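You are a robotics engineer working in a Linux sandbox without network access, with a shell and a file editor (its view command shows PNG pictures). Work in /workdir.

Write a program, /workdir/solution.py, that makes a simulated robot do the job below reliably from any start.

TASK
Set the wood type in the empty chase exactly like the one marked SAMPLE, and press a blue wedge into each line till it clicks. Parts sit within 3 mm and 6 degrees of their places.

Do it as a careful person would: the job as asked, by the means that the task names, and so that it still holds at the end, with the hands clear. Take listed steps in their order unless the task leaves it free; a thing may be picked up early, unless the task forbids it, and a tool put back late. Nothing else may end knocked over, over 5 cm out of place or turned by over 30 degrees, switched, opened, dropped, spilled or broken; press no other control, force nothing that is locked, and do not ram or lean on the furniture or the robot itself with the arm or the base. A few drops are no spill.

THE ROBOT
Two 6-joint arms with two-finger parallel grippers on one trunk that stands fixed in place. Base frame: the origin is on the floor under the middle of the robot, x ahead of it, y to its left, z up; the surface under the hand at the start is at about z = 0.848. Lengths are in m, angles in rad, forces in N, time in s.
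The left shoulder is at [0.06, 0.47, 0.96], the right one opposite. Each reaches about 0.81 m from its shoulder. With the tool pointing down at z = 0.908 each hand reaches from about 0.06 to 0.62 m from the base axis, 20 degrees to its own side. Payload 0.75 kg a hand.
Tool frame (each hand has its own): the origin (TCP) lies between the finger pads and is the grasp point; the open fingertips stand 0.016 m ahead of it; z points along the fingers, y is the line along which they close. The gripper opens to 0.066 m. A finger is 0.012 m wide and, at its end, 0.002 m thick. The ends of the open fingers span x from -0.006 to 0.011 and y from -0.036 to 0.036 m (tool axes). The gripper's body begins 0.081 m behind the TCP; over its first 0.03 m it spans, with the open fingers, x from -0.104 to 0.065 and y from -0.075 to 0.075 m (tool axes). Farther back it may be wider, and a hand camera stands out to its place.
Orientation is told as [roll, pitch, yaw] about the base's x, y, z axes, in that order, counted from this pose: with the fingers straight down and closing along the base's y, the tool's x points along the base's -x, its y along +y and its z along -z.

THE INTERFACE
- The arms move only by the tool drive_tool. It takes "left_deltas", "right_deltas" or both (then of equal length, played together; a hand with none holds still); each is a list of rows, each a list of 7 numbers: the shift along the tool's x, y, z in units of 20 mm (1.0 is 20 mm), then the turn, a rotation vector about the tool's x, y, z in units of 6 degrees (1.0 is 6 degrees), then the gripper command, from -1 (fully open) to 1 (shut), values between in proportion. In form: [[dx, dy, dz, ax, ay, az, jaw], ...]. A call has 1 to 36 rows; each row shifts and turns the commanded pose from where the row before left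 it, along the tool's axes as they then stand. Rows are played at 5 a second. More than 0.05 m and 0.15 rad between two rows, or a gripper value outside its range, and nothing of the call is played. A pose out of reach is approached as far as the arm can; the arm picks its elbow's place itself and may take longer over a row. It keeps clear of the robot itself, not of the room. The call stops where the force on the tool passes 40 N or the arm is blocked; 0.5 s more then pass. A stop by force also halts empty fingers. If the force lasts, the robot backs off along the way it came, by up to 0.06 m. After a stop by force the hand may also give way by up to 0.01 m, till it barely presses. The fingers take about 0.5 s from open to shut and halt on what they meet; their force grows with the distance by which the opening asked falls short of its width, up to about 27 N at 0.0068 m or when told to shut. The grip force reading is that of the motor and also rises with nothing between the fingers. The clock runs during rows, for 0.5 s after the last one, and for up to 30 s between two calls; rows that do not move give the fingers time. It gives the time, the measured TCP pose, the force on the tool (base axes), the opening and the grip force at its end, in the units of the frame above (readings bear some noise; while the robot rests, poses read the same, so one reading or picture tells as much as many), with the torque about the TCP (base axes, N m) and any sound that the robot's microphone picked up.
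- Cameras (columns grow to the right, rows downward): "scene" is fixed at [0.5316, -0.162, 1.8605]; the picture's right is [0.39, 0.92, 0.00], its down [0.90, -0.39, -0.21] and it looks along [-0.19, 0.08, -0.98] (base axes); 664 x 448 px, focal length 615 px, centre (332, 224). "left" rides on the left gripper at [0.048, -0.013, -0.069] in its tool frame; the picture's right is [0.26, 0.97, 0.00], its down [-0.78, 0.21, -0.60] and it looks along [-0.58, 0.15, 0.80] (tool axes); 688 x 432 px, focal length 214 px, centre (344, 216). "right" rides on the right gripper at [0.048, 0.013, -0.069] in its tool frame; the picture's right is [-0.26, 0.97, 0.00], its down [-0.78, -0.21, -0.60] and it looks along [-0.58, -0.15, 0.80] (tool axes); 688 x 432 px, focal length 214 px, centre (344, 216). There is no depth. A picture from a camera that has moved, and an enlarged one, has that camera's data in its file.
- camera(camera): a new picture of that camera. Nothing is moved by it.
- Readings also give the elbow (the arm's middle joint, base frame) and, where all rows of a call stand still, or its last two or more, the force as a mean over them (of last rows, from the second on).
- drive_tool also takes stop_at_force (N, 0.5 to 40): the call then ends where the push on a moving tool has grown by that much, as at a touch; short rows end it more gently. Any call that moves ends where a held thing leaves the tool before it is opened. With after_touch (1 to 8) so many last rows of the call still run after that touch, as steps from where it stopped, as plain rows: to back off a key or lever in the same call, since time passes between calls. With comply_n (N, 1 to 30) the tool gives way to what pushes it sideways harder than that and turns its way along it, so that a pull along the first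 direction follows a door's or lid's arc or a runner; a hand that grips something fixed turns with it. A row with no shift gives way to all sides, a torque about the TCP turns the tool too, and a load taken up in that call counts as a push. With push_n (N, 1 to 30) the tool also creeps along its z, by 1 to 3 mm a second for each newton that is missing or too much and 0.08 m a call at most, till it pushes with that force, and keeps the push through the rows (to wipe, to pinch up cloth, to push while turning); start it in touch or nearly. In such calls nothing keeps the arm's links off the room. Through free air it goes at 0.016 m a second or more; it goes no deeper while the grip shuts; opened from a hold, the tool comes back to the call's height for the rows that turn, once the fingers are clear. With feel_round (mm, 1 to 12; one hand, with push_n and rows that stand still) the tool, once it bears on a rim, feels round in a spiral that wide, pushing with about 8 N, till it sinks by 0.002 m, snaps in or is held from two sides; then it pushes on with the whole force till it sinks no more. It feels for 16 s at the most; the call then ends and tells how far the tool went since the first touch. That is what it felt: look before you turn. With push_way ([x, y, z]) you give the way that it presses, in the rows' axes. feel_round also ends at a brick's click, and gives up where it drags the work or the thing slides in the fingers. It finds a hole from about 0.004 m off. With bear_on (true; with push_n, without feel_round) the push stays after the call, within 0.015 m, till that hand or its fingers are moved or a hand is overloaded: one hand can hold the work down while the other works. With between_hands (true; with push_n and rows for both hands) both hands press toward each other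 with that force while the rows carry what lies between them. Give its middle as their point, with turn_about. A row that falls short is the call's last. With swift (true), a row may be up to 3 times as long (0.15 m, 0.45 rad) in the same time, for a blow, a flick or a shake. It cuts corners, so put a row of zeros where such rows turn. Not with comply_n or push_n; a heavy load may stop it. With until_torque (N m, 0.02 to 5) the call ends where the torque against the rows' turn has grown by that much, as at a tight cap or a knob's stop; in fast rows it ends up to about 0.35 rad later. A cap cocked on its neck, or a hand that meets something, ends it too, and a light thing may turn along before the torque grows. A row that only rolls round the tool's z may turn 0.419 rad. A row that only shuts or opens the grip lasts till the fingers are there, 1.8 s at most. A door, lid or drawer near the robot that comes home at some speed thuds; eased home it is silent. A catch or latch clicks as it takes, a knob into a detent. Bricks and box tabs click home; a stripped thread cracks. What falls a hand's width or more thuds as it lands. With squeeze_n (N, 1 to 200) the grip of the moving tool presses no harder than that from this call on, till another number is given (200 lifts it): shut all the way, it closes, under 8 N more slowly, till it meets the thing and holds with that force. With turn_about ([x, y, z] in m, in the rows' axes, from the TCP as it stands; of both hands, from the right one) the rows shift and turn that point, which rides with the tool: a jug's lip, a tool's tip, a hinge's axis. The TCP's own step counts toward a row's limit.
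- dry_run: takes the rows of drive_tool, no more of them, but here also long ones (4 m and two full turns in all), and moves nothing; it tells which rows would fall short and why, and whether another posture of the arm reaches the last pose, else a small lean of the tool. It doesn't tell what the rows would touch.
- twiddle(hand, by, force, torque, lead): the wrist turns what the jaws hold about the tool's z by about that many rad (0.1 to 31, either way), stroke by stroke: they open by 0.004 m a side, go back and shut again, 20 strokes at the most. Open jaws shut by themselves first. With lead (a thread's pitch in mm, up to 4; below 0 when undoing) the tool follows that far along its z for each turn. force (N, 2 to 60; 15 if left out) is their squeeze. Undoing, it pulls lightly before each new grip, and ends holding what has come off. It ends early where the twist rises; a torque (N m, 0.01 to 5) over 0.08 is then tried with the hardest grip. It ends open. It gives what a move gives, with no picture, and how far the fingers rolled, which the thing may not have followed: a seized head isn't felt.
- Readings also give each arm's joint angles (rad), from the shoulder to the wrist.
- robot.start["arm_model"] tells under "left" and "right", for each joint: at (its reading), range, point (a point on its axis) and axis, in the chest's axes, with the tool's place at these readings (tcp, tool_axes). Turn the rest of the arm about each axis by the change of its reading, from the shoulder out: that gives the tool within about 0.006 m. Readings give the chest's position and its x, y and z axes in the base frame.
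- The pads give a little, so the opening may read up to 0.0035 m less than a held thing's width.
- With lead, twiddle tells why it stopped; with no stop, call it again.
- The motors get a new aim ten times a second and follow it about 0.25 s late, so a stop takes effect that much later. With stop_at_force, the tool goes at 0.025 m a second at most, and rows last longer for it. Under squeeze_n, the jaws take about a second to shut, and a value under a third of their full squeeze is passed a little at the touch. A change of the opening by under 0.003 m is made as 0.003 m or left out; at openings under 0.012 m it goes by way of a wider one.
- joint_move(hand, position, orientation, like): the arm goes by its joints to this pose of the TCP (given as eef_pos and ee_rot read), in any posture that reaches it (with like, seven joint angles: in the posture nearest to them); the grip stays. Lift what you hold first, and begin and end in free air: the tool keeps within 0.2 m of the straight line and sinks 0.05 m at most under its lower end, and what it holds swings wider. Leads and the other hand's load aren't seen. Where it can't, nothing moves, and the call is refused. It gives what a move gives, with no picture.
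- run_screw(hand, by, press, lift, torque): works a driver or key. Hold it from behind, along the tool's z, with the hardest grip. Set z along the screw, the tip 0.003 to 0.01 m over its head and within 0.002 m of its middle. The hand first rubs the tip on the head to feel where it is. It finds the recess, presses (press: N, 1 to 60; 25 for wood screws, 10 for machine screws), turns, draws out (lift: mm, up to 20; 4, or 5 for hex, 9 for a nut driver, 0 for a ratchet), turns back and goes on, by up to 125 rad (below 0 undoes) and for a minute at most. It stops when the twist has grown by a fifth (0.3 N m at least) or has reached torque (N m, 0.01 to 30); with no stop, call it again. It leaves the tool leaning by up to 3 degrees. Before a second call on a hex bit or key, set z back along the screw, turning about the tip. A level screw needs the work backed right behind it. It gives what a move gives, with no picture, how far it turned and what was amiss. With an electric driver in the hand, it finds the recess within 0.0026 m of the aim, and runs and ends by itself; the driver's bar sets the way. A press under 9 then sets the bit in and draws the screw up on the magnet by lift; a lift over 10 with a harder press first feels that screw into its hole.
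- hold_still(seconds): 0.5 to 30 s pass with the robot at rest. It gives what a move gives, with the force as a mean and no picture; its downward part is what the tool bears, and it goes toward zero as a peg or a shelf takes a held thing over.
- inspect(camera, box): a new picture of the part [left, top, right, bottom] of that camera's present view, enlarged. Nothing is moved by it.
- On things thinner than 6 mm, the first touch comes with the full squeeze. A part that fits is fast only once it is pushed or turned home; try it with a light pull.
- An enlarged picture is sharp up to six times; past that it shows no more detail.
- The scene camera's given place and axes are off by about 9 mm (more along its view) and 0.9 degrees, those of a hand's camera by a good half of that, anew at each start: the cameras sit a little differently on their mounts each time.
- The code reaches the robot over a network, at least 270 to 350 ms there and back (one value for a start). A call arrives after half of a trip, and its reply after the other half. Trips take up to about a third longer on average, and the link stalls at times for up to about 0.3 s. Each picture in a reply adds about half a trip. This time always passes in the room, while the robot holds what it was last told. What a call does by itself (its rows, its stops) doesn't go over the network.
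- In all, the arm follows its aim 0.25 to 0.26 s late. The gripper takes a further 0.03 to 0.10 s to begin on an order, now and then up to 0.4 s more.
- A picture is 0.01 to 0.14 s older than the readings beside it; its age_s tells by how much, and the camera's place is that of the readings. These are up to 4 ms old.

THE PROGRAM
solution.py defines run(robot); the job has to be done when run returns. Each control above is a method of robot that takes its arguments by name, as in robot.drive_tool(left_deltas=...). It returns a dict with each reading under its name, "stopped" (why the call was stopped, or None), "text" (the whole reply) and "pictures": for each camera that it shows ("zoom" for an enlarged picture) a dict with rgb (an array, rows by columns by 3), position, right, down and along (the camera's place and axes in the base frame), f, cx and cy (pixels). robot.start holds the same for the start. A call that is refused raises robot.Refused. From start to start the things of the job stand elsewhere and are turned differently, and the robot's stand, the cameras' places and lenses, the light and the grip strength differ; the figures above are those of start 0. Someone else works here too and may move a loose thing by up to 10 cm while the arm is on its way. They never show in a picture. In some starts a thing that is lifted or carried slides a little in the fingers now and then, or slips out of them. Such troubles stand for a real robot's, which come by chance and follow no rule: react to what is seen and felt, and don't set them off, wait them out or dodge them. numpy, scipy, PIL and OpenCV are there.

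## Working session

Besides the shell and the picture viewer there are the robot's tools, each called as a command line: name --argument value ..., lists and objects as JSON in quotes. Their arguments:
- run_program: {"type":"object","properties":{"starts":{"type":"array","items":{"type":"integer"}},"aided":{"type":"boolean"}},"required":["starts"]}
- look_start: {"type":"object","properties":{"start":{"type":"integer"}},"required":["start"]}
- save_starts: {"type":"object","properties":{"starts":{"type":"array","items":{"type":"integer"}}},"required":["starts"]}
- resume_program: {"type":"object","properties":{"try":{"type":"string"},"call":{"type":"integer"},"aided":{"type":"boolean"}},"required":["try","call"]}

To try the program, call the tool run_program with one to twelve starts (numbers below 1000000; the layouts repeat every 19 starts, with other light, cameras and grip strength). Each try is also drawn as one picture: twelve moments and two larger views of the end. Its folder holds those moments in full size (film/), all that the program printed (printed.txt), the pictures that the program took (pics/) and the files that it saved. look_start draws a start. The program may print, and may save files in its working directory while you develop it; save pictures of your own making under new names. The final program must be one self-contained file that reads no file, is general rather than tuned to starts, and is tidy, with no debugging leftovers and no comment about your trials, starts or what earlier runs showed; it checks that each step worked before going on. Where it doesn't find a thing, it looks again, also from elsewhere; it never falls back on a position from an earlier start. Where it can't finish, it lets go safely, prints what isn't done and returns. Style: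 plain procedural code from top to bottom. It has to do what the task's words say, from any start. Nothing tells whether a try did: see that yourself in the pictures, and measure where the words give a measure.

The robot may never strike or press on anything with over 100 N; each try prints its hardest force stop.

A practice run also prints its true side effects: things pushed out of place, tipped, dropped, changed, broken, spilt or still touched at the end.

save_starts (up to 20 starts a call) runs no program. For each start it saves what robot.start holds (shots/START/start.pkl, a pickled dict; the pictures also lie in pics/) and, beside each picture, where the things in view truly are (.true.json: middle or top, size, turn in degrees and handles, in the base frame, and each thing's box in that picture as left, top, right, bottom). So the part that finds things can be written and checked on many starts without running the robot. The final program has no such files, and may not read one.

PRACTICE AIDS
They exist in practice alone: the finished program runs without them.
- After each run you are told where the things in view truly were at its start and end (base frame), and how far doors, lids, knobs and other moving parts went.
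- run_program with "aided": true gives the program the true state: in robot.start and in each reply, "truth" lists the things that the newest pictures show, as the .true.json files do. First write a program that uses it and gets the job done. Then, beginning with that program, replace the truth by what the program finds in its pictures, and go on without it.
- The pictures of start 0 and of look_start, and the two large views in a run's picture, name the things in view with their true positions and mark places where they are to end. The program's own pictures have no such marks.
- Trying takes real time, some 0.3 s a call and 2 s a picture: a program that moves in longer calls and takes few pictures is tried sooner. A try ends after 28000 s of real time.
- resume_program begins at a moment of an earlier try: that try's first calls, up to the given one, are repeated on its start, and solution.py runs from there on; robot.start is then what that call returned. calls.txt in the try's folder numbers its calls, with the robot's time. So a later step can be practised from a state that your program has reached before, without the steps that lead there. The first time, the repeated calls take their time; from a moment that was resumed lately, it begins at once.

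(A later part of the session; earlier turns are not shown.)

```bash
cd /workdir && cat > endv.py <<'E'
import sys,glob,json,numpy as np,cv2
C={501:(0.405,-0.187,0.861,-92),502:(0.47,-0.186,0.85,-94),503:(0.459,-0.121,0.863,-102),504:(0.384,-0.182,0.849,-90),505:(0.477,-0.219,0.852,-80),506:(0.426,-0.096,0.849,-99),507:(0.387,-0.206,0.863,-102),508:(0.431,-0.194,0.851,-96),509:(0.39,-0.164,0.862,-85),510:(0.455,-0.145,0.868,-87),511:(0.419,-0.202,0.866,-88),512:(0.467,-0.221,0.849,-99)}
tiles=[]
for s,(x,y,z,a) in C.items():
    d=f'runs/040_start{s}'
    f=sorted(glob.glob(d+'/pics/*_zoom.json'),key=lambda f:int(f.split('/')[-1].split('_')[0]))[-1]
    j=json.load(open(f));im=cv2.imread(f[:-4]+'png')
    u,v=np.meshgrid(np.linspace(-.125,.125,400),np.linspace(.125,-.125,400));a=np.radians(a)
    P=np.stack([x+u*np.cos(a)-v*np.sin(a),y+u*np.sin(a)+v*np.cos(a),u*0+z+0.02],-1)-j['position']
    Z=P@j['along'];t=cv2.remap(im,(j['cx']+j['f']*(P@j['right'])/Z).astype('f4'),(j['cy']+j['f']*(P@j['down'])/Z).astype('f4'),cv2.INTER_CUBIC)
    cv2.putText(t,str(s),(5,20),0,0.7,(0,255,255),2);tiles.append(t)
cv2.imwrite('v/end040.png',np.vstack([np.hstack(tiles[i:i+4]) for i in (0,4,8)]))
E
python3 endv.py
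```

```text
(no output)
```

View /workdir/v/end040.png

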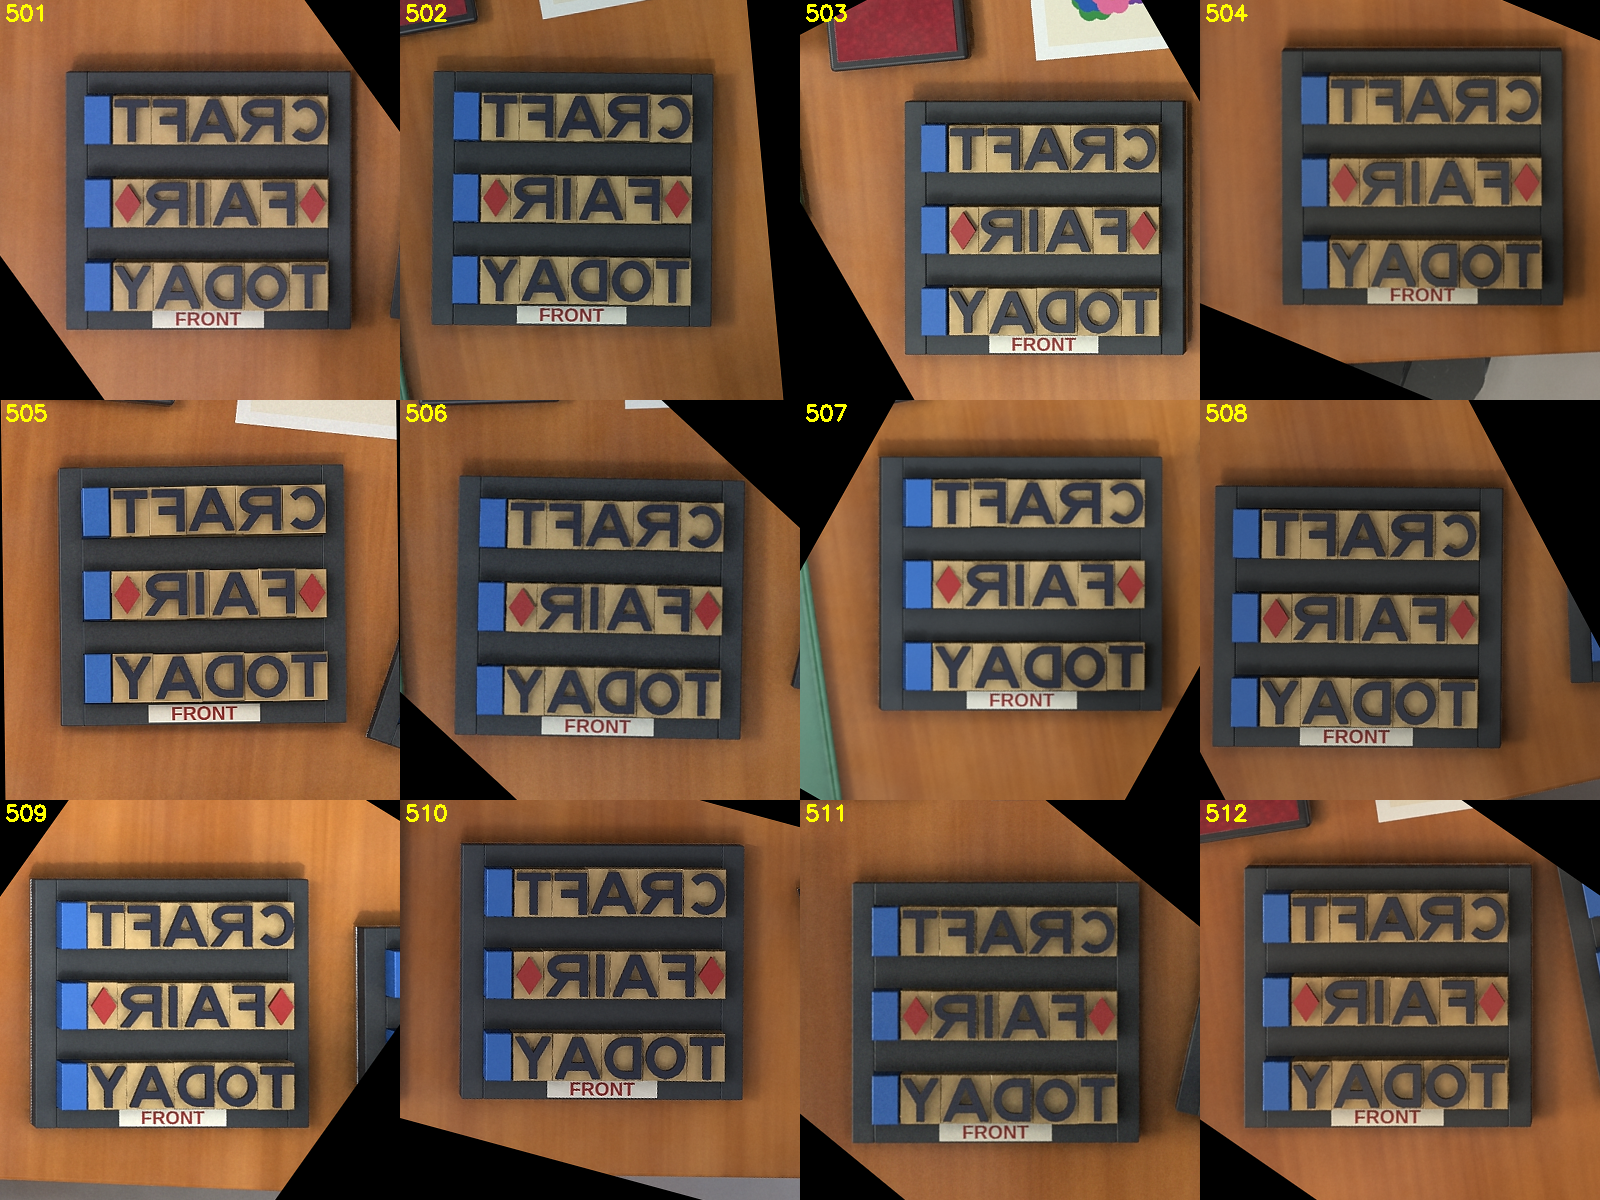

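```bash
cd /workdir && cat > seq.py <<'E'
import sys,glob,json,numpy as np,cv2
x,y,z,a=(0.459,-0.121,0.863,-102);a=np.radians(a)
tiles=[];last=-9
for f in sorted(glob.glob('runs/040_start503/pics/*_zoom.json'),key=lambda f:int(f.split('/')[-1].split('_')[0])):
    j=json.load(open(f));n=int(f.split('/')[-1].split('_')[0])
    if j['position'][2]<1.5: continue
    im=cv2.imread(f[:-4]+'png')
    p=np.array([x,y,z])-j['position'];Z=p@j['along'];c=np.array([j['cx']+j['f']*(p@j['right'])/Z,j['cy']+j['f']*(p@j['down'])/Z])
    if np.abs(c-[im.shape[1]/2,im.shape[0]/2]).max()>70 or j['f']<1300 or n-last<3: continue
    last=n
    u,v=np.meshgrid(np.linspace(-.09,.14,250),np.linspace(.1,-.13,250))
    P=np.stack([x+u*np.cos(a)-v*np.sin(a),y+u*np.sin(a)+v*np.cos(a),u*0+z+0.02],-1)-j['position']
    Z=P@j['along'];t=cv2.remap(im,(j['cx']+j['f']*(P@j['right'])/Z).astype('f4'),(j['cy']+j['f']*(P@j['down'])/Z).astype('f4'),cv2.INTER_CUBIC)
    cv2.putText(t,str(n),(5,20),0,0.6,(0,255,255),2);tiles.append(t)
print(len(tiles))
while len(tiles)%8: tiles.append(tiles[0]*0)
cv2.imwrite('v/seq.png',np.vstack([np.hstack(tiles[i:i+8]) for i in range(0,len(tiles),8)]))
E
python3 seq.py
```

```text
48
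```

View /workdir/v/seq.png

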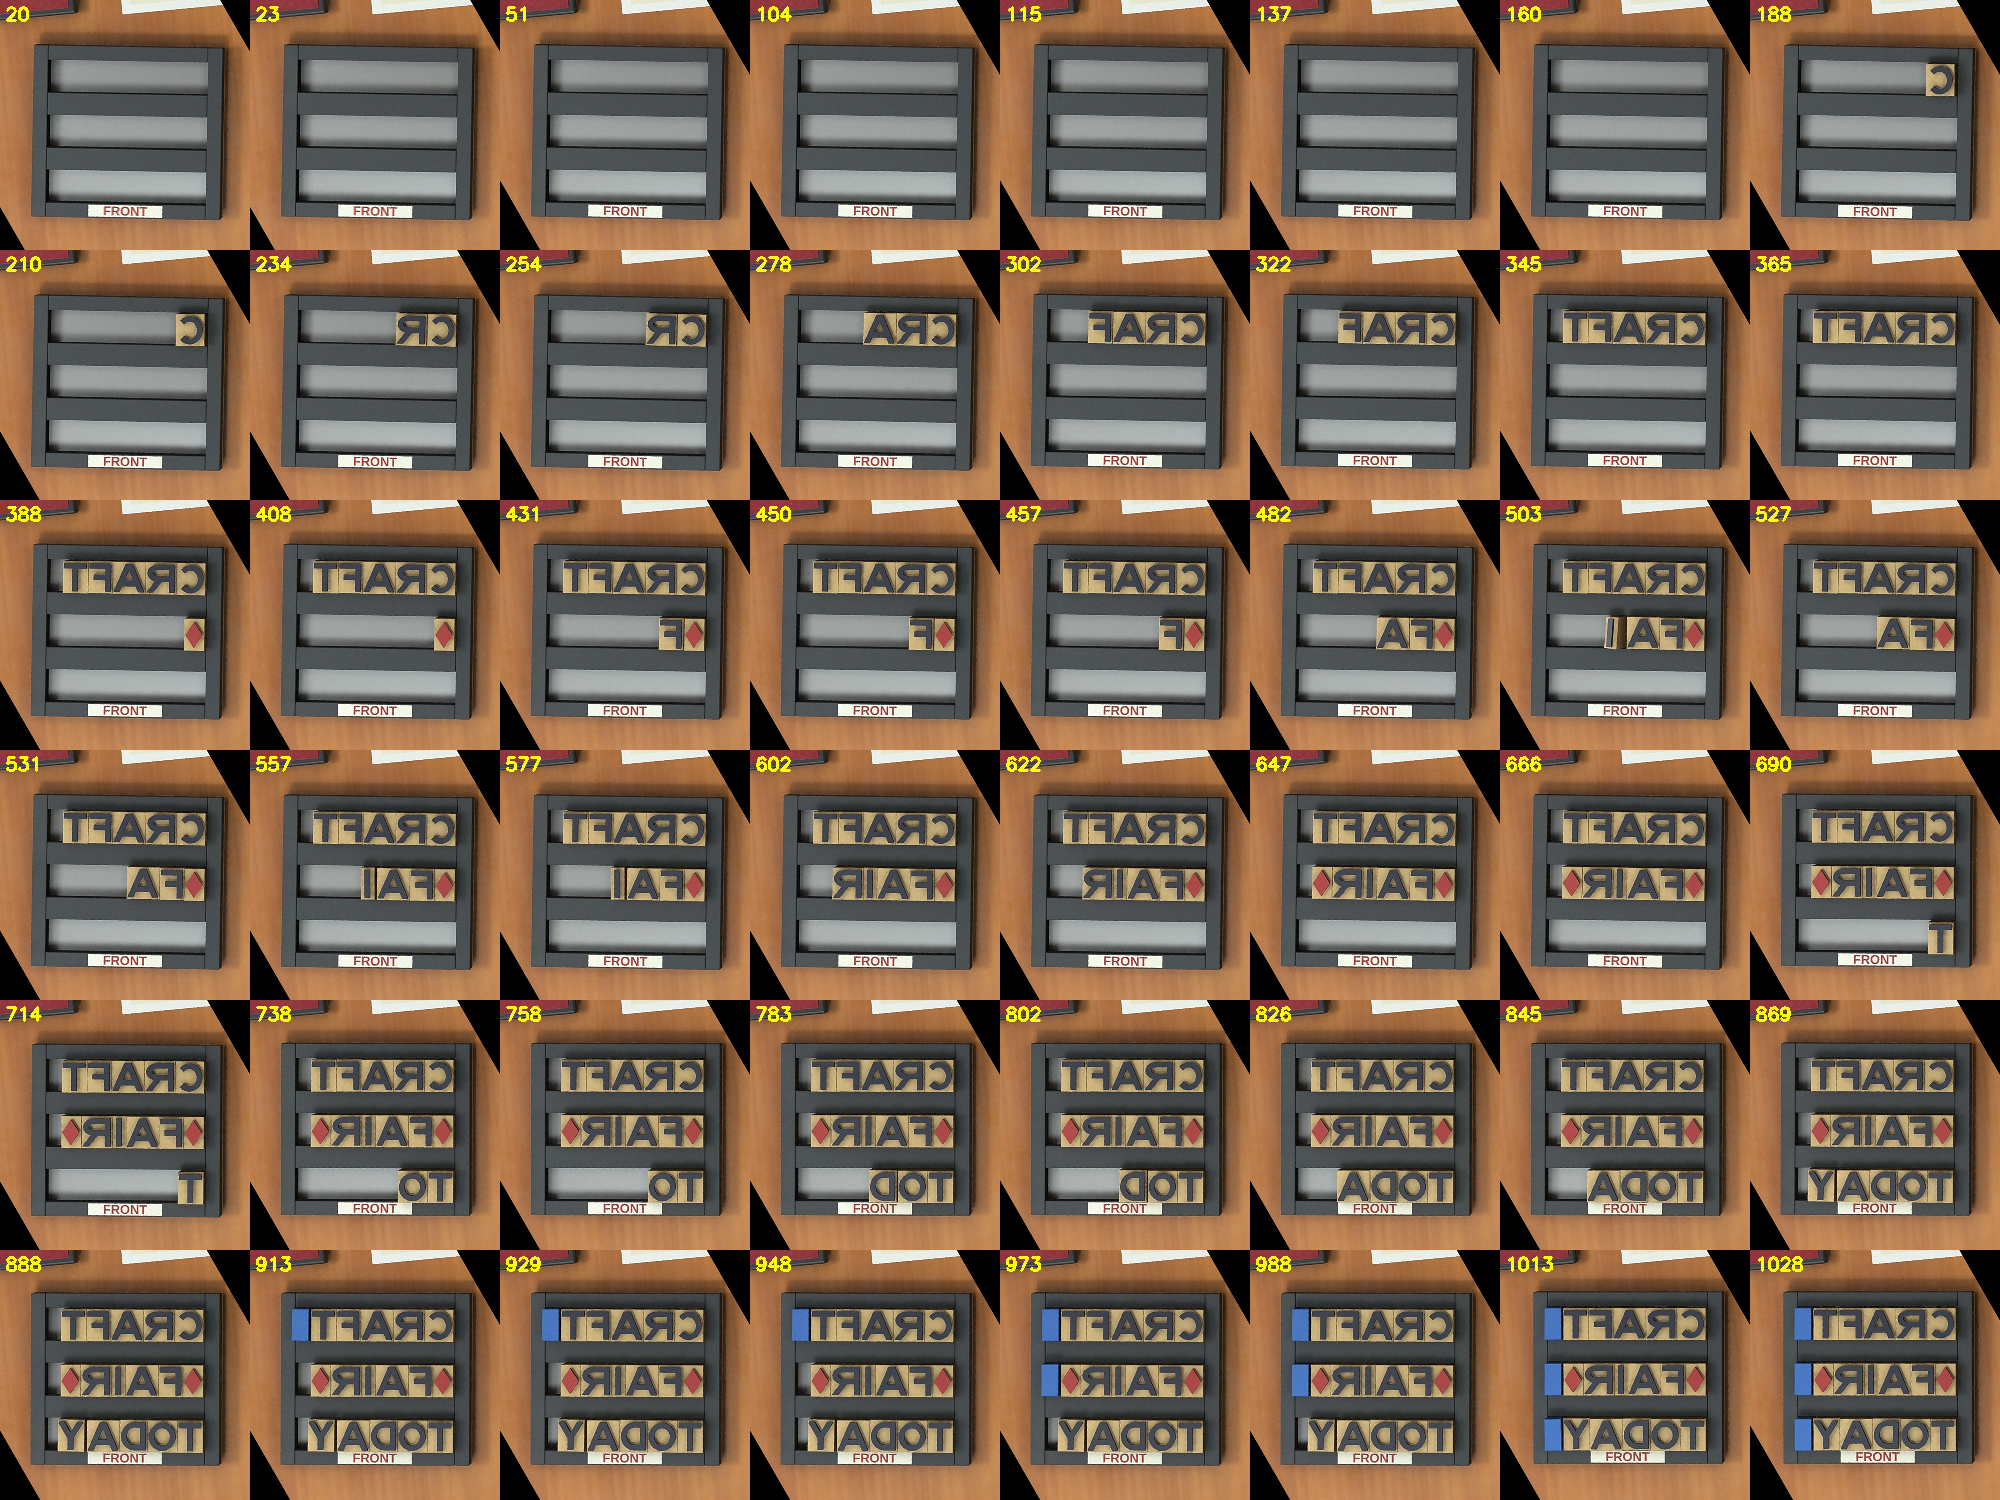

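```bash
cd /workdir && cmp solution.py runs/040_start512/solution.py && echo identical; grep -nE "^(import|from) " solution.py; grep -niE "start [0-9]|trial|debug|todo\b|earlier run" solution.py; grep -n "print(" solution.py
```

```text
identical
11:from types import SimpleNamespace
13:import cv2
14:import numpy as np
15:from scipy import linalg, ndimage
16:from scipy.spatial.transform import Rotation
1669:            print("Could not clear the", hand, "hand:", trouble)
1676:        print("Not done: the sample could not be read, so nothing was set.")
1682:            print(f"Not done: {amiss} of the parts of line {number} are not seen in their places.")
1684:            print(f"Not done: the wedge of line {number} has not clicked.")
1686:            print(f"Line {number} is set and locked.")
1713:            print("Setback:", trouble)
```

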